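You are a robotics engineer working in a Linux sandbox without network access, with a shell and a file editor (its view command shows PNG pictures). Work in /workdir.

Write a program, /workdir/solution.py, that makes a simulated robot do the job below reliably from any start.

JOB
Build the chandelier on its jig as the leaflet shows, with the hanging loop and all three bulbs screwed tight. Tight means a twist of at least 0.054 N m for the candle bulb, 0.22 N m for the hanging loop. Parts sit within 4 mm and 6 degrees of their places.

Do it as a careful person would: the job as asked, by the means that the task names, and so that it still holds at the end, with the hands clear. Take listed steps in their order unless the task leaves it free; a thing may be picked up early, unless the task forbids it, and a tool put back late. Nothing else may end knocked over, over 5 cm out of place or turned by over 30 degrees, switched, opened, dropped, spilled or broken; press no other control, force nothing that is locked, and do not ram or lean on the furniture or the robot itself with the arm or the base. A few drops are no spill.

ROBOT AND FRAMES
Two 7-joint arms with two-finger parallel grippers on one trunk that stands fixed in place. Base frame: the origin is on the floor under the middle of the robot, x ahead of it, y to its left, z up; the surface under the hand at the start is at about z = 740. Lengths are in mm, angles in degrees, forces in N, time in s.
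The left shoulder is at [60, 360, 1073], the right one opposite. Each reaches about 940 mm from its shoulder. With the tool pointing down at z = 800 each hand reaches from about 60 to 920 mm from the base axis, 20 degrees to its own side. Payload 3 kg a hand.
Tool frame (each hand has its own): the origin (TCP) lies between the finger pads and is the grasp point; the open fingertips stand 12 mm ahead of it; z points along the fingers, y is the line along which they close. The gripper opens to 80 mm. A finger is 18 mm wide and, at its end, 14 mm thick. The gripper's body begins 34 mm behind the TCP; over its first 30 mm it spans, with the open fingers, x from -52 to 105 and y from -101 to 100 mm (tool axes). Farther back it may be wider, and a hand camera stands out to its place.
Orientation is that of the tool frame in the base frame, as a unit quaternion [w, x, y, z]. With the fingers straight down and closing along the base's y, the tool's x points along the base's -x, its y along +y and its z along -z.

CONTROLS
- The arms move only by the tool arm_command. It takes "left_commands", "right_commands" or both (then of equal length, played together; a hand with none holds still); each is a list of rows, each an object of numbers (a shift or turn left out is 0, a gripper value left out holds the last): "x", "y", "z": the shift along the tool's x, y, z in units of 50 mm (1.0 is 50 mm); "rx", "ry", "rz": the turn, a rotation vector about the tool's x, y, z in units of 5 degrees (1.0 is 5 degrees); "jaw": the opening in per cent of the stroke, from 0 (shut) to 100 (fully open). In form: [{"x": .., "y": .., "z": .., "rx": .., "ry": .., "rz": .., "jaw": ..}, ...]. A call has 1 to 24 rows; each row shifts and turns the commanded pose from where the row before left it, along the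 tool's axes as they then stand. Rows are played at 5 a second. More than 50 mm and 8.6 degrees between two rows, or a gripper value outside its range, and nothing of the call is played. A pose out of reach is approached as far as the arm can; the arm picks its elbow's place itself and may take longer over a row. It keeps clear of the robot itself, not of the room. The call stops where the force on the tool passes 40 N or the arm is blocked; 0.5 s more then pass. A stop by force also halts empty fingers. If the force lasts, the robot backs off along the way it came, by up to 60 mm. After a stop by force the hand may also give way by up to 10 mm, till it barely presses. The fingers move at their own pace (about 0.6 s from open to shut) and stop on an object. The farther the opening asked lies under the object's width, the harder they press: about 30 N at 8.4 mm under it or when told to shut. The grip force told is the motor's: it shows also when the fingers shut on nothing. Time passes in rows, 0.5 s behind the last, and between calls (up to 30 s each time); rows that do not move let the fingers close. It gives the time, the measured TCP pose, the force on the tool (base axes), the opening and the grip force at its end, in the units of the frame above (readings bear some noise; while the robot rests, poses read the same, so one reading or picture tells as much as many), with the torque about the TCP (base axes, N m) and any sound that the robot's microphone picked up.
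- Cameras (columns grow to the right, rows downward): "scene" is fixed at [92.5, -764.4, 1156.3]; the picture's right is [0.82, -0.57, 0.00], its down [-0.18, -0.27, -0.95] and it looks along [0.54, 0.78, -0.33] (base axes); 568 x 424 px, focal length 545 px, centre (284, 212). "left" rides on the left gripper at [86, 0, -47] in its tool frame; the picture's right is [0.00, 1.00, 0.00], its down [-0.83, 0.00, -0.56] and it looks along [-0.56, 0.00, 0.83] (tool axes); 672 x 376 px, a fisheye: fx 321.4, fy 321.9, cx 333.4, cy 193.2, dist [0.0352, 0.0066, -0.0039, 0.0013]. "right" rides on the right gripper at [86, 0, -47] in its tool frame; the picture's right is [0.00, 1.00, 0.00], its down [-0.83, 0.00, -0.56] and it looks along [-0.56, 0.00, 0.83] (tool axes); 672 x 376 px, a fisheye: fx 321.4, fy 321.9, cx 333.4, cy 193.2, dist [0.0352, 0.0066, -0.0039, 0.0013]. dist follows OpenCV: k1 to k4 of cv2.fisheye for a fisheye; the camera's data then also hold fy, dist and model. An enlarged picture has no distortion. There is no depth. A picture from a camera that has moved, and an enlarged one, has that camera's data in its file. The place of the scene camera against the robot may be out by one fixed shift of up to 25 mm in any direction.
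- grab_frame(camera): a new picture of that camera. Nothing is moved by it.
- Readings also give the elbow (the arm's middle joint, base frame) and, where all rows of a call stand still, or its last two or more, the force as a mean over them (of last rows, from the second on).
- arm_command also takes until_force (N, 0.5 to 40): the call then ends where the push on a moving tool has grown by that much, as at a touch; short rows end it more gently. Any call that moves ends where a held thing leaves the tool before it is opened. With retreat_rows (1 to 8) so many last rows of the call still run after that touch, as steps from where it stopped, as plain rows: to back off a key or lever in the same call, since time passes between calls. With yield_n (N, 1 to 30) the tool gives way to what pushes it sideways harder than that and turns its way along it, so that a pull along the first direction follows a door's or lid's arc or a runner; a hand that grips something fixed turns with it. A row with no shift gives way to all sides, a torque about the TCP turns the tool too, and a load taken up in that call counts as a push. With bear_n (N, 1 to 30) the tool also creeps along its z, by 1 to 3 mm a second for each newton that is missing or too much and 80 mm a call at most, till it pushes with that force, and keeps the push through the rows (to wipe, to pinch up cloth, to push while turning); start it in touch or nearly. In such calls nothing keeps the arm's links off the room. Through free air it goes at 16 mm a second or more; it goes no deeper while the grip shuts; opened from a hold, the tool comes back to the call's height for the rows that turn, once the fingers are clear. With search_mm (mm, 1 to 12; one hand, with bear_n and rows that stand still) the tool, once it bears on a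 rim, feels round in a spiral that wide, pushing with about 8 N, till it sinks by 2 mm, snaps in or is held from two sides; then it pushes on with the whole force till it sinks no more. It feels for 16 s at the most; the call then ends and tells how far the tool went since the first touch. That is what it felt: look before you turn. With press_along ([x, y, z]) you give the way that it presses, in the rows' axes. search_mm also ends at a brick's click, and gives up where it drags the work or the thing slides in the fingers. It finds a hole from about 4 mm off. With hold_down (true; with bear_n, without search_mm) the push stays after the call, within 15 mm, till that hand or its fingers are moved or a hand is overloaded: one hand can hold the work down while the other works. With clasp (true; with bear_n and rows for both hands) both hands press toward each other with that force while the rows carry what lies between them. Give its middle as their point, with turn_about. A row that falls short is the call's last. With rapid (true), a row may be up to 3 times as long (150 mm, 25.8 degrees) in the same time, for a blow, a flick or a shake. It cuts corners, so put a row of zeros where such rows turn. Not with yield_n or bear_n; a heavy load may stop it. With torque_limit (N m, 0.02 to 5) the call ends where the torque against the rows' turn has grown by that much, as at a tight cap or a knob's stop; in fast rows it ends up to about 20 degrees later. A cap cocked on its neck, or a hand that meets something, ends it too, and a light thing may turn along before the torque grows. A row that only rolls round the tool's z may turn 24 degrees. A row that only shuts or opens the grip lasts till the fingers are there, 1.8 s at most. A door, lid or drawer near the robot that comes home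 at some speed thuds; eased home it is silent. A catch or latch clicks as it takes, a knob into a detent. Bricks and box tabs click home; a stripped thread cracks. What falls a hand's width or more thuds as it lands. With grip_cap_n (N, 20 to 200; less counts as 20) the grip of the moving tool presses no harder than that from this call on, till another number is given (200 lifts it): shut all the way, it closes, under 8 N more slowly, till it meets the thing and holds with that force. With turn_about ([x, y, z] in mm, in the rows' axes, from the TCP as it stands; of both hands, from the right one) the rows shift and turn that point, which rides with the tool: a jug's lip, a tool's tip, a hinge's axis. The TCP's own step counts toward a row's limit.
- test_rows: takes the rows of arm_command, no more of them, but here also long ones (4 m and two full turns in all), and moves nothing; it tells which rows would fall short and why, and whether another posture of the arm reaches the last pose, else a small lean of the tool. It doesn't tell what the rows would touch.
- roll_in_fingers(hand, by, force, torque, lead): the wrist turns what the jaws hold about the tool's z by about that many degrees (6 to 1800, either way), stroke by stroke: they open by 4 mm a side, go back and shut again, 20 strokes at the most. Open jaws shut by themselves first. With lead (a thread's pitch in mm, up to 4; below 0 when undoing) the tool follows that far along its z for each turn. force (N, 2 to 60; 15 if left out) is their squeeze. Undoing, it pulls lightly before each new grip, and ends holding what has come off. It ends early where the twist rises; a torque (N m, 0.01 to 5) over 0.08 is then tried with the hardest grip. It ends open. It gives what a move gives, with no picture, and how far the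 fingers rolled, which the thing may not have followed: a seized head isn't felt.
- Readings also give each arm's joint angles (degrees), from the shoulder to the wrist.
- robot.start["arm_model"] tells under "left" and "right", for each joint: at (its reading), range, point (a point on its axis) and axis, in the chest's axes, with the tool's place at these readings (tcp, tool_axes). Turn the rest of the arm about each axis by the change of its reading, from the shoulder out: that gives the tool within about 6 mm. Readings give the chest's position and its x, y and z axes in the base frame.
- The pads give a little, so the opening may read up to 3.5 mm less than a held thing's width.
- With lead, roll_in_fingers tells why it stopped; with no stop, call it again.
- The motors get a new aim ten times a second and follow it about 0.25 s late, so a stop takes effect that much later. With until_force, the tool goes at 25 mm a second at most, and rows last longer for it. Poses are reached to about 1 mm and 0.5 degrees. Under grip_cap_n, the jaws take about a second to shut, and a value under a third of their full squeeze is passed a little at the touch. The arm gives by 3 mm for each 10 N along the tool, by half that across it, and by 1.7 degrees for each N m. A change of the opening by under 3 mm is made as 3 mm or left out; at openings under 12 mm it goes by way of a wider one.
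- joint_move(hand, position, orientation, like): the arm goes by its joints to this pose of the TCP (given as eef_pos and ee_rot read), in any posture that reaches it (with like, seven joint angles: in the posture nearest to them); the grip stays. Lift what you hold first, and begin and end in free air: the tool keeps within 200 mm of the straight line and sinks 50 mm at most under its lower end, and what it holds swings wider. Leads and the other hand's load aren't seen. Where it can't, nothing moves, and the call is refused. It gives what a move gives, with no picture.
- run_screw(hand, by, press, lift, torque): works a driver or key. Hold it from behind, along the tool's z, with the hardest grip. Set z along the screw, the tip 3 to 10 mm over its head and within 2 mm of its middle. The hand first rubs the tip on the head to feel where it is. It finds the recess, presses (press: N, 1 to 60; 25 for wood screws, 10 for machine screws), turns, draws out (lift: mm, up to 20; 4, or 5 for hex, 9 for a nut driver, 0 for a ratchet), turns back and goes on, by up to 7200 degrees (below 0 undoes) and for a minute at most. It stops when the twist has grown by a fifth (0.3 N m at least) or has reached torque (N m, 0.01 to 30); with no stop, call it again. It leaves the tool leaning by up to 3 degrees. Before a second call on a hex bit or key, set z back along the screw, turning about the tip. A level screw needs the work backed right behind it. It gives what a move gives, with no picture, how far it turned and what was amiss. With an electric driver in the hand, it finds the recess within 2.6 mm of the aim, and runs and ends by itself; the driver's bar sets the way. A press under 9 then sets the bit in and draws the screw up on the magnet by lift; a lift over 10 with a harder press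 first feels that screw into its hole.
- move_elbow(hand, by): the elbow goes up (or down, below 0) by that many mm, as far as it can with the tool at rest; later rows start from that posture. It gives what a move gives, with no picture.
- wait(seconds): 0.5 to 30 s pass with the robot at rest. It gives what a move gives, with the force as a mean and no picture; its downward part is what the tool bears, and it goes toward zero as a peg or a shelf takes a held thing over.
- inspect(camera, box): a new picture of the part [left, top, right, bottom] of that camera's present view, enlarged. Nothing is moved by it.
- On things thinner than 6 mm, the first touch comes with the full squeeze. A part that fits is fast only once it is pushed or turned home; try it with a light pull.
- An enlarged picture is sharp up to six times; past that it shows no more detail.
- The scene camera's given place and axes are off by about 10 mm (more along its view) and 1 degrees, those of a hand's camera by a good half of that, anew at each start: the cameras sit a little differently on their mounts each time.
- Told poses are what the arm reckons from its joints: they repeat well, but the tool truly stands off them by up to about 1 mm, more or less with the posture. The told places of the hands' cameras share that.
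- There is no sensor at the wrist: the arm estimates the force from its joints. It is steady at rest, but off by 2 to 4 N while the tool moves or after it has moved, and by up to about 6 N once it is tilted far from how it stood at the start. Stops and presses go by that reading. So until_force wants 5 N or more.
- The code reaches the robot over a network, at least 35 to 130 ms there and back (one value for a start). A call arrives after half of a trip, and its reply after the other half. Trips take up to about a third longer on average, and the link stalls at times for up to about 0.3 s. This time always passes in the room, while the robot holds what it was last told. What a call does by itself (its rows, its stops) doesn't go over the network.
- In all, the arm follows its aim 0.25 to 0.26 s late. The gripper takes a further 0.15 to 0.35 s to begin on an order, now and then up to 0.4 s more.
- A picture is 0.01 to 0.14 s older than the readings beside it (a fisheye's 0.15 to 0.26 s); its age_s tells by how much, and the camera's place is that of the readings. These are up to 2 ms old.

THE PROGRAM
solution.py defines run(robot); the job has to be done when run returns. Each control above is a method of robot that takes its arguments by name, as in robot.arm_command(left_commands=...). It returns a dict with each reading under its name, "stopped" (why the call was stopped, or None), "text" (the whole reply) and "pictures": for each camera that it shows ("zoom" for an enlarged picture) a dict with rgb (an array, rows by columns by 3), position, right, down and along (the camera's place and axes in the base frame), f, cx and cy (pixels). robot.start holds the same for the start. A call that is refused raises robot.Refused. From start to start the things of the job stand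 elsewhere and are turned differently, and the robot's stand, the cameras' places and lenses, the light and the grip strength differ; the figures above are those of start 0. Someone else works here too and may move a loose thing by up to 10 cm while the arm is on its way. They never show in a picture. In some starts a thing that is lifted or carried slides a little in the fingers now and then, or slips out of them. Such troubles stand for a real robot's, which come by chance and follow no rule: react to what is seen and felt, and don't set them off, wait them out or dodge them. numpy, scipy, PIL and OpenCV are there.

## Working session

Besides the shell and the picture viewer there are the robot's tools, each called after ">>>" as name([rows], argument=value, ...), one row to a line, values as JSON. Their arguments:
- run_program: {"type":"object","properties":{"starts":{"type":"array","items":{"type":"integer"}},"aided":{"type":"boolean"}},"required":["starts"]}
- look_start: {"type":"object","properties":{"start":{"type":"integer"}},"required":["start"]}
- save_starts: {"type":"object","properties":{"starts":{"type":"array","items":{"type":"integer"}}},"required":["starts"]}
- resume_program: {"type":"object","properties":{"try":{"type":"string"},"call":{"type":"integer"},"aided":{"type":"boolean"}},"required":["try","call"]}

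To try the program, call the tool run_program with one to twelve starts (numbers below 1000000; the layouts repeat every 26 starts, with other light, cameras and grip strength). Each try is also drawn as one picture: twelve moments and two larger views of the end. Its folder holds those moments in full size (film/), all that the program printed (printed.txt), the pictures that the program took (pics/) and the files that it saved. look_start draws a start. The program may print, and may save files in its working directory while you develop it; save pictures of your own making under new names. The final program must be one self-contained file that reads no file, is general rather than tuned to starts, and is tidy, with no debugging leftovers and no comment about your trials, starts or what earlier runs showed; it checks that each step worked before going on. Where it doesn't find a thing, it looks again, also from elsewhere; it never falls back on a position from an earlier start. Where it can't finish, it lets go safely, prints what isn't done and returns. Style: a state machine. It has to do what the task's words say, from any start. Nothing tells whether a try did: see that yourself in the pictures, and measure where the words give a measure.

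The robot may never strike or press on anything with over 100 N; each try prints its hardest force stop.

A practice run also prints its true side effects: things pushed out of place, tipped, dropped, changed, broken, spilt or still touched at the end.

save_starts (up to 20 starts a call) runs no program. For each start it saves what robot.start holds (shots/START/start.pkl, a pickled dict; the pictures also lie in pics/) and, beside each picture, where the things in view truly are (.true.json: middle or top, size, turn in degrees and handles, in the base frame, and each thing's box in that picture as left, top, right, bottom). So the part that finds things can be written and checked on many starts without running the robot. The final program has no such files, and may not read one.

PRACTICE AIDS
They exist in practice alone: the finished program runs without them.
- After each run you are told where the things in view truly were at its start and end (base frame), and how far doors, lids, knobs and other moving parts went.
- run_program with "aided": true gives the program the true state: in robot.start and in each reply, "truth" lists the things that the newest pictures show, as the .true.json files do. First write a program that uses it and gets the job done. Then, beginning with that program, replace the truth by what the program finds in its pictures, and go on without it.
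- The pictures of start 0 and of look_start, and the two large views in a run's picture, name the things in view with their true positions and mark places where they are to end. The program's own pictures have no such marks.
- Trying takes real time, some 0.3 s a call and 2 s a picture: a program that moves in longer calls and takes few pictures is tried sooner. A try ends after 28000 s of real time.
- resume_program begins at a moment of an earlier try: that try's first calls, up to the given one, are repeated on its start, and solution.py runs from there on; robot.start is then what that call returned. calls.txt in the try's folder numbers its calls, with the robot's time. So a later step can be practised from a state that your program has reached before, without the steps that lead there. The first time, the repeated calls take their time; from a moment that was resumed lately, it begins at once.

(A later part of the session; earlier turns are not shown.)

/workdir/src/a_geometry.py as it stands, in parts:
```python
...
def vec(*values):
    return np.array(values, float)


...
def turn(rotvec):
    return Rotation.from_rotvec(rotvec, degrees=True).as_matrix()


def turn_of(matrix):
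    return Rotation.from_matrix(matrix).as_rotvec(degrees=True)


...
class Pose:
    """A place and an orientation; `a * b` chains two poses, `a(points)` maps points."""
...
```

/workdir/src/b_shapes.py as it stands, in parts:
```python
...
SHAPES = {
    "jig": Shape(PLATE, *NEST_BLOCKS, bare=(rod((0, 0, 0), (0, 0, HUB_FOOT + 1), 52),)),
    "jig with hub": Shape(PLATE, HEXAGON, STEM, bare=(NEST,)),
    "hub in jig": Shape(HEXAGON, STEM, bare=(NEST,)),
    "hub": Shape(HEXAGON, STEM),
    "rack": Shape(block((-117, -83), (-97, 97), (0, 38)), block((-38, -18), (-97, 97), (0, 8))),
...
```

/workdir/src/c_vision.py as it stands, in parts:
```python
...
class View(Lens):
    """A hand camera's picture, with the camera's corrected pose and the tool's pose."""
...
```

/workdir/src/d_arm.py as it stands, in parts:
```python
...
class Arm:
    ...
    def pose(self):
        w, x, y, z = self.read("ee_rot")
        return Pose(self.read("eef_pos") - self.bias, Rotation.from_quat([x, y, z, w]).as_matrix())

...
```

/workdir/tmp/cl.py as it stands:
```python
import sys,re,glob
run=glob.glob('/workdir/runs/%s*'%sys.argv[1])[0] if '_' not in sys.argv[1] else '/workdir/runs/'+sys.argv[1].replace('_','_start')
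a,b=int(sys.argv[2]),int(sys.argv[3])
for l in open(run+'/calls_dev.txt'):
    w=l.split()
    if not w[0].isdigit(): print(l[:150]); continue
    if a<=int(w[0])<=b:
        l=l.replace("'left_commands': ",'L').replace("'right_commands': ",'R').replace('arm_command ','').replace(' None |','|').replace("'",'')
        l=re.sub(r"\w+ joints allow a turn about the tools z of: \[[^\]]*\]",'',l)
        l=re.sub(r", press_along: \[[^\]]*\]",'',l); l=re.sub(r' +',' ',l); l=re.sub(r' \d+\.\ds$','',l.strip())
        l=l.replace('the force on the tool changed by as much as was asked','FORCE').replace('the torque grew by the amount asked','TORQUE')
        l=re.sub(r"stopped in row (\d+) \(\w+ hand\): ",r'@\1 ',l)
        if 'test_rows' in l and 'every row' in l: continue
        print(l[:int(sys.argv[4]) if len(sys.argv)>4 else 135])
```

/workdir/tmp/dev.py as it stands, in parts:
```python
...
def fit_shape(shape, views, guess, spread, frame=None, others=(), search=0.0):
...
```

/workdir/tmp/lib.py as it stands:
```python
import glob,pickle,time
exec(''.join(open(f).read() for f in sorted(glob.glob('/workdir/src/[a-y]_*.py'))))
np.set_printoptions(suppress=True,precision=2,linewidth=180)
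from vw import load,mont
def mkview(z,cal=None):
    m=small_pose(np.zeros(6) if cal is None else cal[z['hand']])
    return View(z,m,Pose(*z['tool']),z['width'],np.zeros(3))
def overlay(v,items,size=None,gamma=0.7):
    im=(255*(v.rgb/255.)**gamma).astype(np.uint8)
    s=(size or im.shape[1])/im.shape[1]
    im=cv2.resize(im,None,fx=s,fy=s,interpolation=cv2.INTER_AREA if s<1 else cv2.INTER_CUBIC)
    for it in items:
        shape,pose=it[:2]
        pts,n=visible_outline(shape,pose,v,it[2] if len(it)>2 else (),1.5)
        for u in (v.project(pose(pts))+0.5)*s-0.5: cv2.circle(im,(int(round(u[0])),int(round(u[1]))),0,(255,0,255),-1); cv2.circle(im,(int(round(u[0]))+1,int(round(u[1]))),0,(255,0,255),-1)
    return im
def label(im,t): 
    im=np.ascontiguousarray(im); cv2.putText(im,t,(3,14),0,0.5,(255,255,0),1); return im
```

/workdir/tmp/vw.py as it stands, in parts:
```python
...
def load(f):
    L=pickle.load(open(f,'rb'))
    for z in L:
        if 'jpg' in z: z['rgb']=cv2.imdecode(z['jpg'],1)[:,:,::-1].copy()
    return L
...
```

>>> run_program(starts=[2,3,14,17], aided=true)

```text
start 2: the program ran to its end; ended at 1323 s after 610 calls; force stops 0; side effects: lamp hub was pushed out of place; picture: runs/034_start2/film.png
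truly, at the start (base frame, mm): chandelier arm middle [617.0, 160.0, 803.0], turned -180.0 degrees; brass cup middle [574.0, 418.0, 747.0], turned 115.0 degrees; candle sleeve middle [552.0, -172.0, 765.0], turned 64.0 degrees; glass shade middle [707.0, -182.0, 795.0], turned -17.0 degrees; chandelier arm middle [617.0, 230.0, 803.0], turned -180.0 degrees; brass cup middle [475.0, 128.0, 747.0], turned -108.0 degrees; candle sleeve middle [375.0, 14.0, 765.0], turned 95.0 degrees; glass shade middle [750.0, -286.0, 795.0], turned -92.0 degrees; chandelier arm middle [617.0, 300.0, 803.0], turned -180.0 degrees; brass cup middle [456.0, 340.0, 747.0], turned -73.0 degrees; candle sleeve middle [435.0, 203.0, 765.0], turned -180.0 degrees; glass shade middle [713.0, -473.0, 795.0], turned 175.0 degrees; hub cover middle [454.0, -28.0, 755.0], turned -17.0 degrees; stem column middle [538.0, -457.0, 777.0], turned -28.0 degrees; brass collar middle [508.0, -353.0, 752.0], turned 23.0 degrees; candle bulb middle [639.0, -43.0, 757.0], turned -147.0 degrees
truly, at the end (base frame, mm): chandelier arm middle [617.0, 160.0, 803.0], turned -180.0 degrees; brass cup middle [574.0, 418.0, 747.0], turned 115.0 degrees; candle sleeve middle [552.0, -172.0, 765.0], turned 64.0 degrees; glass shade middle [707.0, -182.0, 795.0], turned -17.0 degrees; chandelier arm middle [617.0, 230.0, 803.0], turned -180.0 degrees; brass cup middle [475.0, 128.0, 747.0], turned -108.0 degrees; candle sleeve middle [375.0, 14.0, 765.0], turned 95.0 degrees; glass shade middle [750.0, -286.0, 795.0], turned -92.0 degrees; chandelier arm middle [617.0, 300.0, 803.0], turned -180.0 degrees; brass cup middle [456.0, 340.0, 747.0], turned -73.0 degrees; candle sleeve middle [435.0, 203.0, 765.0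], turned -180.0 degrees; glass shade middle [713.0, -473.0, 795.0], turned 175.0 degrees; hub cover middle [454.0, -28.0, 755.0], turned -17.0 degrees; stem column middle [538.0, -457.0, 777.0], turned -28.0 degrees; brass collar middle [508.0, -353.0, 752.0], turned 23.0 degrees; candle bulb middle [400.0, -436.0, 757.0], turned -178.0 degrees
R 273 INSERT hub the hub does not go on
R 294 INSERT hub the hub does not go on
R 315 INSERT hub the hub does not go on
R 331 FETCH hub the hub is not where it should be
R 403 INSERT hub the hub does not go on
R 424 INSERT hub the hub does not go on
R 445 INSERT hub the hub does not go on
R 488 INSERT hub the hub does not go on
R 509 INSERT hub the hub does not go on
R 530 INSERT hub the hub does not go on
R 571 INSERT hub the hub does not go on
Stopped: the hub does not go on. Not done: hub, arm, arm, arm, cover, column, collar, loop, cup, cup, cup, sleeve, sleeve, sleeve, bulb, bulb, bulb, shade, shade, shade.

start 3: the program ran to its end; ended at 2270 s after 1490 calls; force stops 0; side effects: none; picture: runs/034_start3/film.png
truly, at the start (base frame, mm): chandelier arm middle [717.0, 260.0, 803.0], turned -180.0 degrees; brass cup middle [514.0, 90.0, 747.0], turned 129.0 degrees; candle sleeve middle [818.0, 198.0, 765.0], turned 73.0 degrees; glass shade middle [518.0, -53.0, 795.0], turned 162.0 degrees; chandelier arm middle [717.0, 330.0, 803.0], turned -180.0 degrees; brass cup middle [579.0, 233.0, 747.0], turned 6.0 degrees; candle sleeve middle [546.0, 453.0, 765.0], turned -112.0 degrees; glass shade middle [540.0, -363.0, 795.0], turned 60.0 degrees; chandelier arm middle [717.0, 400.0, 803.0], turned -180.0 degrees; brass cup middle [644.0, 518.0, 747.0], turned 86.0 degrees; candle sleeve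 middle [735.0, 156.0, 765.0], turned -180.0 degrees; glass shade middle [902.0, -288.0, 795.0], turned 93.0 degrees; hub cover middle [639.0, -72.0, 755.0], turned -80.0 degrees; stem column middle [830.0, -421.0, 777.0], turned -174.0 degrees; brass collar middle [620.0, -418.0, 752.0], turned -70.0 degrees; candle bulb middle [557.0, -182.0, 757.0], turned 34.0 degrees
truly, at the end (base frame, mm): chandelier arm middle [737.0, 49.0, 818.0], turned -1.0 degrees; brass cup middle [593.0, -55.0, 825.0], turned 107.0 degrees; candle sleeve middle [599.0, 160.0, 846.0], turned -7.0 degrees; glass shade middle [786.0, 50.0, 875.0], turned 103.0 degrees; chandelier arm middle [619.0, -15.0, 819.0], turned -122.0 degrees; brass cup middle [599.0, 159.0, 823.0], turned -73.0 degrees; candle sleeve middle [785.0, 49.0, 846.0], turned 39.0 degrees; glass shade middle [592.0, -56.0, 877.0], turned 90.0 degrees; chandelier arm middle [623.0, 118.0, 818.0], turned 119.0 degrees; brass cup middle [785.0, 49.0, 823.0], turned 136.0 degrees; candle sleeve middle [594.0, -56.0, 847.0], turned -133.0 degrees; glass shade middle [598.0, 160.0, 875.0], turned 74.0 degrees; hub cover middle [660.0, 50.0, 827.0], turned -149.0 degrees; stem column middle [659.0, 50.0, 879.0], turned -135.0 degrees; brass collar middle [659.0, 50.0, 929.0], turned -22.0 degrees; candle bulb middle [786.0, 48.0, 891.0], turned -114.0 degrees
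R 274 INSERT arm no way for the left arm
R 275 INSERT arm no way for the left arm
R 276 INSERT arm no way for the left arm
The chandelier is built.

start 14: the program ran to its end; ended at 1828 s after 1295 calls; force stops 0; side effects: lamp bulb1 is still touched; picture: runs/034_start14/film.png
truly, at the start (base frame, mm): chandelier arm middle [617.0, 160.0, 803.0], turned -180.0 degrees; brass cup middle [696.0, -37.0, 747.0], turned 73.0 degrees; candle sleeve middle [405.0, 36.0, 765.0], turned -25.0 degrees; glass shade middle [806.0, -192.0, 795.0], turned 102.0 degrees; chandelier arm middle [617.0, 230.0, 803.0], turned -180.0 degrees; brass cup middle [409.0, 127.0, 747.0], turned -160.0 degrees; candle sleeve middle [421.0, -35.0, 765.0], turned 38.0 degrees; glass shade middle [689.0, -235.0, 795.0], turned 114.0 degrees; chandelier arm middle [617.0, 300.0, 803.0], turned -180.0 degrees; brass cup middle [531.0, 406.0, 747.0], turned -119.0 degrees; candle sleeve middle [612.0, 382.0, 765.0], turned 128.0 degrees; glass shade middle [664.0, -333.0, 795.0], turned 90.0 degrees; hub cover middle [468.0, -285.0, 755.0], turned -93.0 degrees; stem column middle [565.0, -170.0, 777.0], turned 36.0 degrees; brass collar middle [372.0, -435.0, 752.0], turned -170.0 degrees; candle bulb middle [469.0, -468.0, 757.0], turned -75.0 degrees
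truly, at the end (base frame, mm): chandelier arm middle [523.0, 17.0, 819.0], turned 119.0 degrees; brass cup middle [497.0, -157.0, 824.0], turned -76.0 degrees; candle sleeve middle [501.0, 58.0, 848.0], turned -86.0 degrees; glass shade middle [806.0, -192.0, 795.0], turned 102.0 degrees; chandelier arm middle [520.0, -117.0, 818.0], turned -121.0 degrees; brass cup middle [684.0, -53.0, 824.0], turned 70.0 degrees; candle sleeve middle [496.0, -157.0, 847.0], turned -128.0 degrees; glass shade middle [689.0, -235.0, 795.0], turned 114.0 degrees; chandelier arm middle [637.0, -52.0, 818.0], turned -2.0 degrees; brass cup middle [501.0, 58.0, 825.0], turned 19.0 degrees; candle sleeve middle [684.0, -53.0, 847.0], turned 117.0 degrees; glass shade middle [664.0, -333.0, 795.0], turned 90.0 degrees; hub cover middle [560.0, -51.0, 827.0], turned 87.0 degrees; stem column middle [561.0, -50.0, 879.0], turned 144.0 degrees; brass collar middle [561.0, -50.0, 929.0], turned -133.0 degrees; candle bulb middle [685.0, -53.0, 892.0], turned 85.0 degrees
R 1133 HAND_OVER bulb the left arm did not get through: stopped in row 5 (left han
R 1165 INSERT bulb no way for the left arm
R 1175 INSERT bulb no way for the left arm
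R 1185 PUT_BACK bulb no way for the left arm
R 1195 PUT_BACK bulb no way for the left arm
R 1205 PUT_BACK bulb no way for the left arm
R 1215 PUT_BACK bulb no way for the left arm
R 1225 PUT_BACK bulb no way for the left arm
R 1235 PUT_BACK bulb no way for the left arm
R 1245 PUT_BACK bulb no way for the left arm
R 1255 PUT_BACK bulb no way for the left arm
While stopping: no way for the left arm.
While stopping: no way for the left arm.
While stopping: no way for the left arm.
Stopped: no way for the left arm. Not done: bulb, shade, shade, shade.

start 17: the program ran to its end; ended at 2009 s after 1383 calls; force stops 0; side effects: none; picture: runs/034_start17/film.png
truly, at the start (base frame, mm): chandelier arm middle [617.0, 210.0, 803.0], turned -180.0 degrees; brass cup middle [379.0, 232.0, 747.0], turned -97.0 degrees; candle sleeve middle [632.0, 119.0, 765.0], turned 162.0 degrees; glass shade middle [767.0, -77.0, 795.0], turned -82.0 degrees; chandelier arm middle [617.0, 280.0, 803.0], turned -180.0 degrees; brass cup middle [474.0, 255.0, 747.0], turned 170.0 degrees; candle sleeve middle [404.0, 311.0, 765.0], turned -157.0 degrees; glass shade middle [808.0, -303.0, 795.0], turned -80.0 degrees; chandelier arm middle [617.0, 350.0, 803.0], turned -180.0 degrees; brass cup middle [519.0, 492.0, 747.0], turned 162.0 degrees; candle sleeve middle [404.0, 416.0, 765.0], turned -70.0 degrees; glass shade middle [662.0, -402.0, 795.0], turned -13.0 degrees; hub cover middle [739.0, 21.0, 755.0], turned 161.0 degrees; stem column middle [482.0, -284.0, 777.0], turned 37.0 degrees; brass collar middle [434.0, -449.0, 752.0], turned -78.0 degrees; candle bulb middle [559.0, 102.0, 756.0], turned 101.0 degrees
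truly, at the end (base frame, mm): chandelier arm middle [523.0, 68.0, 818.0], turned 119.0 degrees; brass cup middle [500.0, 109.0, 824.0], turned -97.0 degrees; candle sleeve middle [496.0, -107.0, 847.0], turned -146.0 degrees; glass shade middle [496.0, -106.0, 877.0], turned 178.0 degrees; chandelier arm middle [521.0, -66.0, 819.0], turned -121.0 degrees; brass cup middle [496.0, -106.0, 825.0], turned -99.0 degrees; candle sleeve middle [499.0, 108.0, 846.0], turned 13.0 degrees; glass shade middle [500.0, 109.0, 876.0], turned 170.0 degrees; chandelier arm middle [638.0, -1.0, 818.0], turned -1.0 degrees; brass cup middle [684.0, -2.0, 824.0], turned -178.0 degrees; candle sleeve middle [685.0, -2.0, 846.0], turned 80.0 degrees; glass shade middle [684.0, -3.0, 876.0], turned -173.0 degrees; hub cover middle [560.0, 0.0, 827.0], turned -109.0 degrees; stem column middle [561.0, 0.0, 879.0], turned 126.0 degrees; brass collar middle [561.0, 0.0, 929.0], turned -30.0 degrees; candle bulb middle [686.0, -2.0, 891.0], turned 96.0 degrees
The chandelier is built.
```

```bash
cd /workdir/tmp; for s in 14 17; do cp ../runs/034_start$s/stock.pkl stock$s.pkl; done; grep -n "^##\|PLAN\|CAL" ../runs/034_start2/dev.txt | head -24 | cut -c1-200; awk '/## fetch call 2[0-9][0-9]/,/## recover call 294/' ../runs/034_start2/dev.txt | tail -22 | cut -c1-200;  python3 cl.py 034_2 256 274 260
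```

```text
1:## find_jig call 0 t 0.0  
3:## calibrate call 1 t 0.0  
76:CAL left [-0.1 -2.1 -9.5] [-0.04, -0.03, -0.34] [-1.2 -0.1  0.3] [560.4 -49.8 740. ]
77:CAL right [-0.4  5.  -4.5] [0.28, 0.08, -0.25] [ 0.   0.  -0.3] [560.4 -49.8 740. ]
78:## survey call 167 t 202.1  
122:## plan call 178 t 266.1  
123:   PLAN hub [560.4 -49.8 740. ] left az 0 tilt 0 Hold(height=195, width=10) left [ 399.9 -207.4  710. ] 13.5
124:## fetch call 178 t 266.1 arm 
129:## put_aside call 191 t 286.0 arm 
134:## plan call 201 t 299.3 arm 
135:   PLAN bulb [631.2 -12.6 760. ] right az 146 tilt 12 Hold(height=41, width=35) right [ 407.6 -401.5  760. ] 41.3
136:## fetch call 201 t 299.3 hub 
141:## put_aside call 223 t 333.0 hub 
146:## plan call 234 t 348.5 hub 
147:   PLAN hub [ 398.9 -208.   709.7] left az -20 tilt 0 Hold(height=195, width=10) left seat 1.6
148:## fetch call 234 t 348.5 hub 
153:## insert call 253 t 375.4 hub 
157:## recover call 273 t 446.5 hub TROUBLE: the hub does not go on
158:## insert call 274 t 447.6 hub 
162:## recover call 294 t 516.6 hub TROUBLE: the hub does not go on
163:## insert call 295 t 517.7 hub 
167:## recover call 315 t 586.4 hub TROUBLE: the hub does not go on
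168:## put_back call 316 t 587.5 hub 
172:## plan call 326 t 601.1 hub 
## put_aside call 223 t 333.0 hub 
   fit bulb [229] at [ 407.6 -402.   788.6] d [ 0.3 -0.4  0.1] r [0.6 0.1 0. ] score 0.65
   fit bulb [229] at [ 407.6 -402.1  788.5] d [ 0.3 -0.5  0. ] r [ 0.6 -0.   0. ] score 0.65
   fit bulb [234] at [ 407.7 -402.6  762.6] d [-0.3 -0.1  2.5] r [ 2.6 -0.6  0.9] score 0.67
   truth [([400.0, -436.0, 757.0], -178.0, 98)]
## plan call 234 t 348.5 hub 
   PLAN hub [ 398.9 -208.   709.7] left az -20 tilt 0 Hold(height=195, width=10) left seat 1.6
## fetch call 234 t 348.5 hub 
   fit hub [247] at [ 398.9 -207.9  709.8] d [0.1 0.1 0.1] r [-0.   0.  -0.1] score 0.70
   fit hub [253] at [ 398.4 -208.2  744.4] d [-0.6 -0.  -0.2] r [-0.1  0.5  0.1] score 0.76
   fit hub [253] at [ 398.  -208.   744.3] d [-0.9  0.1 -0.3] r [0.  0.8 0.1] score 0.77
   truth [([454.0, -28.0, 755.0], -17.0, 0)]
## insert call 253 t 375.4 hub 
   fit hub [258] at [561.2 -48.5 773.2] d [0.  0.2 0. ] r [-0.   0.1 -0.2] score 0.76
   fit hub [258] at [561.1 -48.5 773.1] d [-0.1  0.2 -0. ] r [-0.   0.2 -0.2] score 0.76
   fit jig [259] at [559.9 -49.3 739.3] d [-0.4  0.5 -0.7] r [ 0.3 -0.2  0.1] score 0.70
## recover call 273 t 446.5 hub TROUBLE: the hub does not go on
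## insert call 274 t 447.6 hub 
   fit hub [279] at [560.  -50.5 772.3] d [ 0.   0.3 -0.1] r [ 0.  -0.2 -2.4] score 0.35
   fit hub [279] at [560.2 -50.2 770.3] d [ 0.2  0.7 -2. ] r [ 0.1 -1.2 -1.4] score 0.37
   fit jig [280] at [559.9 -49.4 739.1] d [ 0.  -0.1 -0.3] r [ 0.  0. -0.] score 0.67
## recover call 294 t 516.6 hub TROUBLE: the hub does not go on
256 380.4 joint_move {hand: left, like: [np.float64(39.60821034542202), np.float64(18.444223841096836), np.float64(-7.431700815906108e-26), np.float64(98.50773130074526), np.float64(-0.5155307781873901), np.float64(63.16903012198201), np.float64(-140.224331170
257 382.2 {L6} p [558.6 -49.9 968.8] F [ 1.1 -0.4 -6.3] M [-0.02, 0.01, -0.01] w 9.9 23.7 None q [37, 22, 3, 103, -2, 54, -139] e [215, 238, 1333] |
258 inspect {camera: left, box: [245, 58, 421, 376]}
259 inspect {camera: left, box: [232, 20, 438, 186]}
260 383.9 {L1} p [557.2 -50.7 969.2] F [ 1.7 -0.1 -6.5] M [-0.04, 0.02, -0.03] w 9.9 24.0 None q [37, 22, 3, 103, -2, 54, -139] e [214, 238, 1334] |
261 384.9 {L1, until_force: 12} p [557.5 -51.8 959.4] F [ 0.9 0. -6.1] M [-0.11, -0.07, 0.06] w 9.9 23.9 None q [37, 23, 3, 104, -2, 53, -139] e [217, 236, 1331] |
262 385.7 {L1, until_force: 12} p [557.8 -52.1 955.2] F [ 0.4 0.5 -5.6] M [-0.14, -0.05, 0.06] w 9.9 23.7 None q [38, 24, 3, 103, -2, 53, -138] e [219, 234, 1329] |
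263 386.5 {L1, until_force: 12} p [556.8 -51.7 949.8] F [ 0.8 0. -5. ] M [0.04, -0.02, 0.0] w 9.9 23.6 None q [37, 24, 3, 104, -2, 52, -138] e [220, 233, 1328] |
264 387.9 {L7, until_force: 5} p [557.3 -51.7 946.5] F [ 0.6 0.1 -4.2] M [0.02, 0.02, -0.14] w 9.9 24.3 @4 FORCE; the commanded pose now lies on the rows line, as far along as the tool got q [37, 24, 3, 104, -2, 52, -139] e [221, 233, 1327] | @4 FORCE; the com
265 389.1 {L6, until_force: 5} p [557.5 -51.6 946.4] F [ 0.3 0.1 -4.2] M [0.0, 0.02, -0.05] w 9.9 24.0 @3 FORCE; the commanded pose now lies on the rows line, as far along as the tool got q [37, 24, 3, 104, -2, 52, -139] e [221, 233, 1327] | @3 FORCE; the comm
266 406.3 {L2, bear_n: 5, search_mm: 3} p [559.1 -51. 946. ] F [-0.8 2.9 -2.2] M [0.1, -0.03, -0.08] w 9.9 24.4 None q [36, 25, 5, 104, -4, 52, -139] e [224, 235, 1326] | the left tool went since the first touch: [1.3, 0.3, -0.7]
267 407.4 {L6, until_force: 5} p [559.6 -50.8 945.9] F [-0.3 2.1 -5. ] M [0.04, -0.26, 0.02] w 9.9 23.5 @3 FORCE; the commanded pose now lies on the rows line, as far along as the tool got q [35, 25, 5, 104, -4, 52, -139] e [225, 235, 1326] | @3 FORCE; the com
268 408.6 {L6, until_force: 5} p [560. -51. 945.8] F [-0.6 1. -4.8] M [0.06, -0.2, 0.05] w 9.9 23.7 @3 FORCE; the commanded pose now lies on the rows line, as far along as the tool got q [35, 25, 5, 103, -4, 52, -139] e [225, 235, 1325] | @3 FORCE; the command
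269 425.7 {L2, bear_n: 5, search_mm: 3} p [560.5 -52.6 946.8] F [0.3 3.6 0.1] M [0.05, -0.14, 0.06] w 9.9 24.2 None q [34, 25, 6, 103, -4, 52, -137] e [226, 237, 1325] | the left tool went since the first touch: [0.3, -1.2, 1.3]
270 426.9 {L6, until_force: 5} p [560.8 -53.1 947. ] F [ 0.1 1.3 -4.7] M [0.0, -0.2, 0.01] w 9.9 24.2 @3 FORCE; the commanded pose now lies on the rows line, as far along as the tool got q [34, 25, 6, 103, -4, 52, -137] e [227, 236, 1325] | @3 FORCE; the comma
271 428.1 {L6, until_force: 5} p [560.8 -52.8 946.9] F [-0.9 0.7 -5.9] M [0.02, -0.27, 0.01] w 9.9 23.9 @3 FORCE; the commanded pose now lies on the rows line, as far along as the tool got q [34, 25, 6, 103, -4, 52, -137] e [227, 236, 1325] | @3 FORCE; the com
272 445.2 {L2, bear_n: 5, search_mm: 3} p [559.8 -55.8 947.1] F [0.9 3.4 0.2] M [0.22, -0.14, 0.06] w 9.5 24.3 None q [33, 25, 8, 103, -6, 52, -136] e [229, 237, 1324] | the left tool went since the first touch: [-1.0, -2.1, 0.3]
273 446.5 {L6, until_force: 5} p [559.9 -56.3 947.1] F [ 0. 1. -4.1] M [0.35, -0.07, 0.01] w 9.5 24.0 @3 FORCE; the commanded pose now lies on the rows line, as far along as the tool got q [33, 25, 8, 103, -6, 52, -137] e [229, 237, 1324] | @3 FORCE; the comma
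274 447.6 wait {seconds: 0.5} p [ 400.1 -520. 1079.4] F [0.5 0.2 1.4] M [-0.04, 0.07, 0.14] w 52.7 0.1 None q [-25, -31, 0, 148, 0, 63, -25] e [-25, -322, 1386] |
```

```bash
cd /workdir/tmp; cat > t7.py <<'E'
from show import *
run='033_start0'
M={'right':(Pose([-7.1,0.4,-5.2],turn([0.46,-0.39,-0.5])),vec(0,0,-1)),'left':(Pose([0,3.4,5.1],turn([-0.11,-0.43,0.05])),vec(-1.9,0.6,-0.9))}
def lv(n):
    z=pickle.load(open('/workdir/runs/%s/v%04d.pkl'%(run,n),'rb')); z['rgb']=cv2.imdecode(z['jpg'],1)[:,:,::-1].copy()
    m,b=M[z['hand']]; return View(z,m,Pose(z['tool'][0]-b,z['tool'][1]),z['width'],b)
for n in (9,41):
  v=lv(n)
  for z in (740,746,751):
    h=fit_shape(SHAPES['hub in jig'],[v],Pose((559.6,49.7,z)),[3,3,3,1,1,3],search=5); print(n,h.pose.p,turn_of(h.pose.R),h.score)
E
python3 t7.py; python3 show.py 034_start2 3 500 253 258 259 279 280 247
```

```text
9 [559.8   48.78 738.73] [-0.02  0.13  0.1 ] 0.7274088162561212
9 [558.34  49.01 741.02] [0.06 0.15 0.35] 0.6860601222756959
9 [560.08  48.83 751.23] [0.01 0.13 0.2 ] 0.48063098157175665
41 [558.71  48.95 739.8 ] [-0.    0.36 -0.17] 0.7818304115280202
41 [558.44  48.78 742.21] [-0.05 -0.06 -0.06] 0.7401084639737087
41 [559.67  48.76 751.4 ] [-0.06  0.16 -0.07] 0.5147239298668747
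```

View /workdir/tmp/a.png

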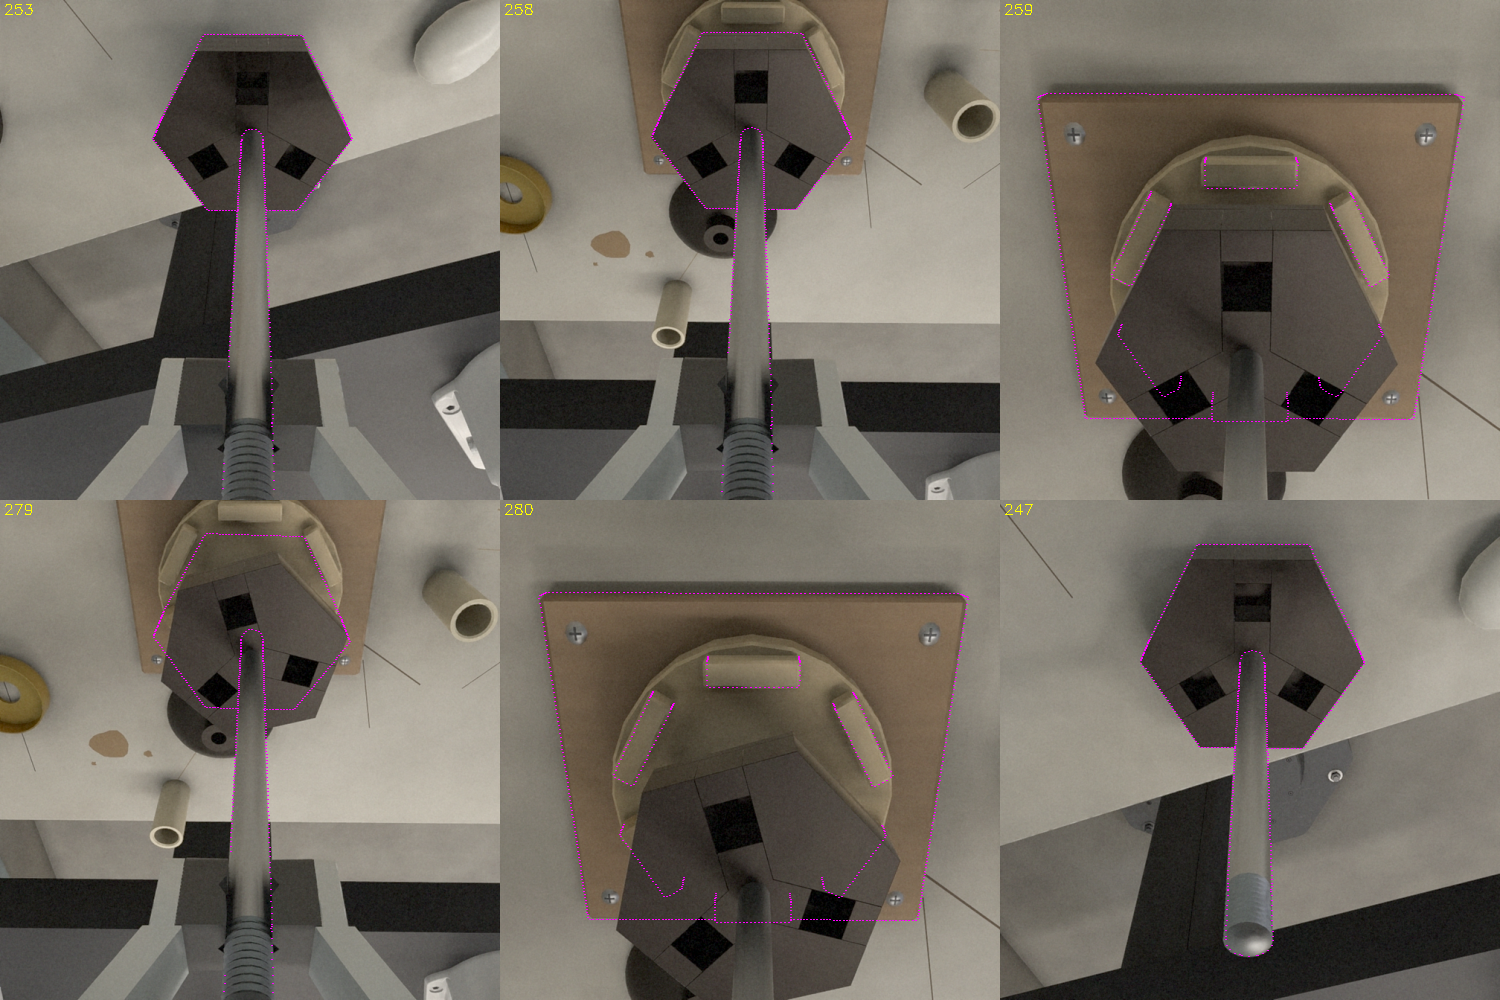

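```bash
cd /workdir/tmp; grep -n "^##\|PLAN" ../runs/034_start3/dev.txt | awk -F'call ' '1' | sed -n '8,26p' | cut -c1-200; python3 cl.py 034_3 268 280 250; echo; grep -n "^##\|PLAN" ../runs/034_start14/dev.txt | grep -A6 -B4 "call 1133" | cut -c1-330; python3 cl.py 034_14 1108 1166 230 | grep -v "inspect"
```

```text
134:## plan call 205 t 320.2 arm 
135:   PLAN sleeve [733.7 158.6 740.2] left az 60 tilt 10 Hold(height=42, width=25) left [508.8 356.  740. ] 10.3
136:## fetch call 205 t 320.2 arm 
141:## put_aside call 223 t 349.1 arm 
146:## plan call 234 t 364.9 arm 
147:   PLAN bulb [770.3  84.3 760.4] left az 110 tilt 27 Hold(height=6, width=11) left [486.8 203.8 760. ] 30.1
148:## fetch call 234 t 364.9 arm 
153:## put_aside call 248 t 382.9 arm 
158:## plan call 259 t 397.7 arm 
159:   PLAN arm [668.9 402.2 748.2] left az -90 tilt 0 Hold(height=101, width=17) left seat 4.7
160:## fetch call 259 t 397.7 arm 
165:## insert call 274 t 417.8 arm 
166:## recover call 274 t 417.8 arm TROUBLE: no way for the left arm
167:## insert call 275 t 419.6 arm 
168:## recover call 275 t 419.6 arm TROUBLE: no way for the left arm
169:## insert call 276 t 421.0 arm 
170:## recover call 276 t 421.0 arm TROUBLE: no way for the left arm
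171:## put_back call 277 t 422.3 arm 
175:## plan call 286 t 433.1 arm 
268 inspect {camera: left, box: [96, 98, 391, 319]}
269 412.1 {L1, until_force: 12} p [670.8 401. 886.7] F [ 1. 0.1 -0.4] M [-0.04, 0.0, 0.07] w 34.5 0.2 None q [-3, 25, -1, 114, 0, 41, 86] e [266, 372, 1326] |
270 413.1 {L1, until_force: 12} p [670.5 400.1 879.3] F [1. 0.9 2.1] M [-0.01, 0.05, 0.2] w 34.5 0.1 None q [-3, 25, -1, 114, 0, 41, 86] e [270, 372, 1323] |
271 415.1 {L7, until_force: 8} p [670.6 400.1 849.6] F [-0.5 -1.2 0.8] M [0.03, -0.23, 0.26] w 34.5 0.0 None q [-3, 29, -1, 114, 1, 37, 86] e [284, 372, 1311] |
272 416.5 {L1} p [670.6 400.1 849.6] F [-1.6 -0.9 0.2] M [0.08, -0.22, 0.36] w 17.4 41.0 None q [-3, 29, -1, 114, 1, 37, 86] e [284, 372, 1311] |
273 417.8 {L3} p [670.2 400.4 885. ] F [ 0.9 1.6 -3.3] M [-0.27, 0.0, 0.08] w 17.4 40.7 None q [-3, 25, -1, 114, 1, 41, 86] e [267, 371, 1325] |
274 inspect {camera: left, box: [53, 127, 402, 376]}
275 419.6 wait {seconds: 0.5} p [ 399.6 -417.4 1080.1] F [-0.8 0.9 -1.5] M [0.0, -0.16, -0.15] w 42.0 0.1 None q [-9, -38, -1, 152, 0, 65, -9] e [-66, -342, 1374] |
276 421.0 wait {seconds: 0.5} p [ 399.6 -417.4 1080.1] F [-0.8 0.9 -1.5] M [-0.01, -0.16, -0.15] w 42.0 0.1 None q [-9, -38, -1, 152, 0, 65, -9] e [-66, -342, 1374] |
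277 422.3 wait {seconds: 0.5} p [ 399.6 -417.4 1080.1] F [-0.8 0.9 -1.5] M [-0.01, -0.16, -0.15] w 42.0 0.1 None q [-9, -38, -1, 152, 0, 65, -9] e [-66, -342, 1374] |
279 424.3 {L6} p [670.6 399.5 974.9] F [-0.3 1.8 -1.2] M [-0.37, 0.0, 0.2] w 17.4 40.6 None q [-2, 17, -2, 111, 1, 52, 86] e [230, 369, 1352] |
280 426.2 {L6} p [670.5 399.3 877.8] F [-0.6 2.4 0.6] M [-0.38, -0.11, 0.28] w 17.4 40.5 None q [-2, 26, -2, 114, 2, 41, 86] e [271, 370, 1322] |

368:## plan call 1104 t 1721.1 bulb 
369:   PLAN bulb [ 378.1 -285.5  762.6] left az 131 tilt 0 Hold(height=6, width=11) right seat 3.9
370:## fetch call 1104 t 1721.1 bulb 
375:## hand_over call 1125 t 1751.1 bulb 
376:## recover call 1133 t 1765.6 bulb TROUBLE: the left arm did not get through: stopped in row 5 (left hand): the arm was blocked (hand on something outside); the commanded pose is now the measured one
377:## hand_over call 1134 t 1766.7 bulb 
384:## insert call 1156 t 1793.3 bulb 
385:## recover call 1165 t 1793.3 bulb TROUBLE: no way for the left arm
386:## insert call 1166 t 1796.1 bulb 
387:## recover call 1175 t 1796.1 bulb TROUBLE: no way for the left arm
388:## put_back call 1176 t 1798.6 bulb 
1108 1728.1 joint_move {hand: right, like: [np.float64(-25.462639951910653), np.float64(-31.516278301524434), np.float64(1.5089583830557185e-24), np.float64(148.5293602203027), np.float64(0.2274536922172005), np.float64(62.5792661
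1109 1729.9 {R6} p [ 399.9 -519.8 1078.6] F [-0.9 -0.3 1.6] M [-0.15, -0.35, -0.02] w 49.9 0.0 None q [-26, -31, 0, 148, 0, 63, -26] e [-22, -320, 1386] |
1110 1731.0 {L1} p [ 400.4 419.4 1080.9] F [ 0.6 -1.1 -0.8] M [-0.07, -0.28, 0.06] w 29.2 0.1 None q [-13, -37, 2, 152, 2, 65, -12] e [-61, 329, 1375] |
1112 1734.0 {L10} p [ 394. 196.3 1000.4] F [-0.5 0.2 0.3] M [-0.16, -0.24, 0.03] w 29.2 0.0 None q [5, -27, 21, 156, 12, 51, 1] e [-18, 337, 1389] |
1113 1735.2 joint_move {hand: left, like: [np.float64(15.644882378984285), np.float64(-25.81779334533733), np.float64(10.7), np.float64(155.8023747300407), np.float64(6.186501998967819), np.float64(50.13404674137649), np.float64(5
1114 1736.3 joint_move {hand: left, like: [np.float64(26.053011922863544), np.float64(-25.414946549824734), np.float64(9.915827592979419e-23), np.float64(155.8690593787979), np.float64(0.14505370940394502), np.float64(49.889624150
1115 1738.9 {L10} p [386. -82.6 892.1] F [-0.7 0.4 -0.7] M [-0.22, -0.17, 0.11] w 29.2 0.0 None q [39, 16, 15, 127, -7, 38, 24] e [175, 241, 1354] |
1116 1741.4 {L9} p [ 381.5 -291.7 886.8] F [-0.4 0. 0.5] M [-0.27, -0.27, 0.18] w 29.2 0.0 None q [51, 45, 17, 82, -14, 56, 22] e [216, 129, 1243] |
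1117 1742.6 joint_move {hand: left, like: [np.float64(63.82723353728421), np.float64(43.25439212204388), np.float64(-7.336785071789916e-25), np.float64(81.88775521642762), np.float64(-0.06501113716531859), np.float64(54.8184159184
1118 1744.5 {L6} p [ 381.1 -291.6 806.8] F [ 0.6 -1. -0.1] M [0.01, -0.22, 0.04] w 29.2 0.0 None q [63, 51, 1, 81, -1, 48, 16] e [194, 95, 1209] |
1120 1745.7 {L1, until_force: 12} p [ 378.2 -287.5 801.8] F [ 1.3 -1.3 -0.8] M [0.17, -0.23, 0.09] w 29.2 0.0 None q [63, 50, 1, 83, -1, 46, 15] e [193, 96, 1211] |
1121 1746.5 {L1, until_force: 12} p [ 378.3 -288.1 796.4] F [ 0.1 -1.2 -0.6] M [0.05, -0.28, 0.07] w 29.2 0.0 None q [63, 51, 1, 82, -1, 47, 15] e [195, 94, 1206] |
1122 1748.6 {L7, until_force: 8} p [ 378. -288. 763.] F [-1.8 -1. 0.5] M [0.02, -0.46, 0.18] w 29.2 0.0 None q [63, 55, 1, 80, -1, 45, 15] e [199, 87, 1186] |
1123 1749.8 {L1} p [ 378. -288. 762.9] F [-1. -1.4 0.2] M [0.05, -0.35, 0.2] w 9.4 34.2 None q [63, 55, 1, 80, -1, 45, 16] e [198, 87, 1186] |
1124 1751.1 {L3} p [ 377.6 -287.4 797.4] F [ 0.5 -0.8 -1.5] M [-0.01, -0.23, 0.03] w 9.4 34.3 None q [63, 51, 2, 82, -1, 47, 16] e [195, 95, 1208] |
1126 1752.2 {R1} p [ 399.9 -519.8 1078.6] F [-1.3 -2. 2.5] M [0.06, -0.32, 0.18] w 49.9 0.0 None q [-26, -31, 0, 148, 0, 63, -26] e [-22, -320, 1386] |
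1128 1755.9 {L14} p [ 409.8 -126.5 929.7] F [ 0.7 -2. 0.4] M [0.05, -0.24, -0.1] w 9.4 34.2 None q [-18, 44, 72, 137, 23, -8, -79] e [310, 358, 1284] |
1129 1758.7 joint_move {hand: left, like: [np.float64(-16.71276690210123), np.float64(45.61235395778715), np.float64(57.67170214737109), np.float64(131.06545142322082), np.float64(-62.549607784822065), np.float64(-7.34259672061229
1130 1760.8 joint_move {hand: left, like: [np.float64(2.788146076024432), np.float64(36.80854008923415), np.float64(36.05), np.float64(116.68127167688094), np.float64(-105.02531841290825), np.float64(-21.653574936149962), np.float
1131 1762.2 joint_move {hand: left, like: [np.float64(18.662459648281267), np.float64(31.832921955753957), np.float64(18.025), np.float64(118.34655865188466), np.float64(-92.66355060524012), np.float64(-30.37438962411957), np.floa
1132 1763.2 joint_move {hand: left, like: [np.float64(35.16303614808463), np.float64(30.471057843504983), np.float64(1.5246593050577406e-19), np.float64(118.32837028361871), np.float64(-86.9611831834796), np.float64(-37.8692158926
1133 1765.6 {L6} p [ 405.5 -123.9 879.2] F [ 1.5 -2.3 0.5] M [0.04, -0.22, -0.11] w 9.4 33.9 @5 the arm was blocked (hand on something outside); the commanded pose is now the measured one q [12, 39, 25, 124, -76, -27, 18] e [303, 
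1134 1766.7 wait {seconds: 0.5} p [ 399.9 -519.7 1078.7] F [-0.5 -1.7 2.4] M [0.16, -0.12, 0.07] w 49.9 0.1 None q [-26, -31, 0, 148, 0, 63, -26] e [-23, -320, 1386] | hardest press of base, trunk or arm so far: 39 N stops so far:
1135 1767.6 {R1} p [ 399.9 -519.7 1078.6] F [-0.6 -1.7 2.5] M [0.16, -0.12, 0.06] w 49.9 0.1 None q [-26, -31, 0, 148, 0, 63, -26] e [-23, -320, 1386] | hardest press of base, trunk or arm so far: 39 N stops so far: 1
1137 1769.5 {L5} p [ 409.4 -125.8 928.6] F [ 1.9 -2.2 0.1] M [-0.02, -0.3, -0.27] w 9.4 34.0 None q [8, 35, 30, 118, -98, -25, 44] e [290, 286, 1292] | hardest press of base, trunk or arm so far: 39 N stops so far: 1
1138 1770.8 joint_move {hand: left, like: [np.float64(21.548332076355326), np.float64(31.4792833327503), np.float64(14.8), np.float64(118.61126118752222), np.float64(-91.27054516708688), np.float64(-32.03539955096912), np.float64(
1139 1771.7 joint_move {hand: left, like: [np.float64(35.13031245574149), np.float64(30.57985543161212), np.float64(-4.0763460586613204e-21), np.float64(118.53393576771093), np.float64(-86.81417590324097), np.float64(-38.161932537
1140 1773.5 {L6} p [ 409.2 -126.5 850.8] F [ 1.2 -2.1 0.9] M [0.15, -0.28, -0.07] w 9.4 33.6 None q [10, 44, 27, 123, -72, -25, 11] e [321, 275, 1250] | hardest press of base, trunk or arm so far: 39 N stops so far: 1
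1143 1776.4 {R9} p [ 404.9 -363.7 1007.5] F [-0.8 -2.4 1.9] M [0.15, -0.07, 0.08] w 49.9 0.0 None q [-1, -28, -11, 158, 24, 58, -74] e [-20, -375, 1389] | hardest press of base, trunk or arm so far: 39 N stops so far: 1
1144 1778.6 {R8} p [ 409. -230.8 937.2] F [-0.6 -1.7 2.5] M [-0.13, -0.25, 0.05] w 49.9 0.0 None q [24, -14, -21, 160, 64, 50, -136] e [72, -387, 1398] | hardest press of base, trunk or arm so far: 39 N stops so far: 1
1145 1779.7 joint_move {hand: right, like: [np.float64(13.750396201545893), np.float64(-12.958807383570429), np.float64(-10.35), np.float64(159.86082241863681), np.float64(65.36713562807785), np.float64(52.49929957471677), np.floa
1146 1780.9 joint_move {hand: right, like: [np.float64(3.3753087559573522), np.float64(-12.686040115750906), np.float64(1.0985992510469899e-24), np.float64(159.65472203222188), np.float64(66.91549282858547), np.float64(54.46899430
1147 1782.7 {R6} p [ 409.3 -230.2 938. ] F [ 0.1 -1.1 0.5] M [-0.04, -0.07, -0.05] w 49.9 0.1 None q [5, -13, -2, 160, 67, 54, -138] e [70, -362, 1399] | hardest press of base, trunk or arm so far: 39 N stops so far: 1
1148 1784.0 {R3} p [ 409.2 -200.5 911.5] F [-0.9 -1.8 0.8] M [0.06, -0.06, -0.03] w 49.9 0.1 None q [9, -7, 1, 159, 75, 50, -142] e [100, -352, 1397] | hardest press of base, trunk or arm so far: 39 N stops so far: 1
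1150 1785.2 {R1, until_force: 12} p [ 409.3 -194.7 902.5] F [-0.1 -1.6 2.8] M [-0.26, -0.08, 0.1] w 49.9 0.1 None q [10, -6, 1, 158, 77, 49, -144] e [111, -349, 1395] | hardest press of base, trunk or arm so far: 39 N stops so far
1151 1786.1 {R1, until_force: 12} p [ 410.1 -190.7 898.8] F [ 0. -2.1 1.8] M [-0.16, 0.12, 0.02] w 49.9 0.0 None q [10, -5, 2, 158, 78, 48, -144] e [115, -347, 1395] | hardest press of base, trunk or arm so far: 39 N stops so far:
1152 1788.6 {R9, until_force: 8} p [ 411.1 -158.6 871.4] F [-1.4 -0.3 1.6] M [-0.28, -0.07, -0.08] w 49.9 0.0 None q [13, 2, 5, 155, 86, 45, -149] e [148, -332, 1386] | hardest press of base, trunk or arm so far: 39 N stops so far
1153 1790.0 {R1} p [ 410.2 -158.7 871.2] F [-3.4 -1.5 1.9] M [-0.22, -0.05, 0.03] w 31.1 34.2 None q [13, 2, 5, 155, 86, 45, -148] e [148, -332, 1386] | hardest press of base, trunk or arm so far: 39 N stops so far: 1
1154 1791.3 {L1} p [ 409.7 -126.7 850.6] F [ 1.8 -1.5 3. ] M [0.04, -0.23, -0.36] w 25.4 0.1 None q [10, 44, 27, 123, -72, -25, 12] e [321, 275, 1250] | hardest press of base, trunk or arm so far: 39 N stops so far: 1
1155 1793.3 {L7} p [409.3 -51.6 917. ] F [ 0.9 -2.4 0. ] M [0.07, -0.37, -0.16] w 25.4 0.2 None q [-8, 34, 37, 129, -96, -25, 32] e [294, 344, 1300] | hardest press of base, trunk or arm so far: 39 N stops so far: 1
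1157 test_rows {L22} left hand would fall short: row 8, 9, 10, 11, 12, 13, 14, 15, 16, 17, 18 (row 8: joint 6, 7 at its end (1 is at the shoulder); short by 20.0 mm and 4.0 degrees; another posture of the arm reaches the
1158 test_rows {L13} left hand would fall short: row 6, 7, 8, 9, 10, 11, 12, 13 (row 6: joint 6, 7 at its end (1 is at the shoulder); short by 41.0 mm and 9.0 degrees; another posture of the arm reaches the last pose)
1159 test_rows {L17} left hand would fall short: row 5, 6, 7, 8, 9, 10, 11, 12, 13, 14, 15, 16, 17 (row 5: joint 5, 6, 7 at its end (1 is at the shoulder); short by 28.0 mm and 5.0 degrees; another posture of the arm reac
1160 test_rows {L22} left hand would fall short: row 8, 9, 10, 11, 12, 13, 14, 15, 16, 17, 18 (row 8: joint 6, 7 at its end (1 is at the shoulder); short by 20.0 mm and 4.0 degrees; another posture of the arm reaches the
1161 test_rows {L13} left hand would fall short: row 6, 7, 8, 9, 10, 11, 12, 13 (row 6: joint 6, 7 at its end (1 is at the shoulder); short by 41.0 mm and 9.0 degrees; another posture of the arm reaches the last pose)
1162 test_rows {L17} left hand would fall short: row 5, 6, 7, 8, 9, 10, 11, 12, 13, 14, 15, 16, 17 (row 5: joint 5, 6, 7 at its end (1 is at the shoulder); short by 18.0 mm and 4.0 degrees; another posture of the arm reac
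1163 test_rows {L22} left hand would fall short: row 8, 9, 10, 11, 12, 13, 14, 15, 16, 17, 18 (row 8: joint 6, 7 at its end (1 is at the shoulder); short by 20.0 mm and 4.0 degrees; another posture of the arm reaches the
1164 test_rows {L13} left hand would fall short: row 6, 7, 8, 9, 10, 11, 12, 13 (row 6: joint 6, 7 at its end (1 is at the shoulder); short by 41.0 mm and 9.0 degrees; another posture of the arm reaches the last pose)
1165 test_rows {L17} left hand would fall short: row 5, 6, 7, 8, 9, 10, 11, 12, 13, 14, 15, 16, 17 (row 5: joint 5, 6, 7 at its end (1 is at the shoulder); short by 10.0 mm and 2.0 degrees; another posture of the arm reac
1166 1796.1 wait {seconds: 0.5} p [ 410.8 -158.9 871. ] F [-0.8 -1.8 1.1] M [0.07, -0.1, 0.02] w 31.1 33.9 None q [13, 2, 5, 155, 86, 45, -149] e [148, -332, 1386] | hardest press of base, trunk or arm so far: 39 N stops so far: 1
```

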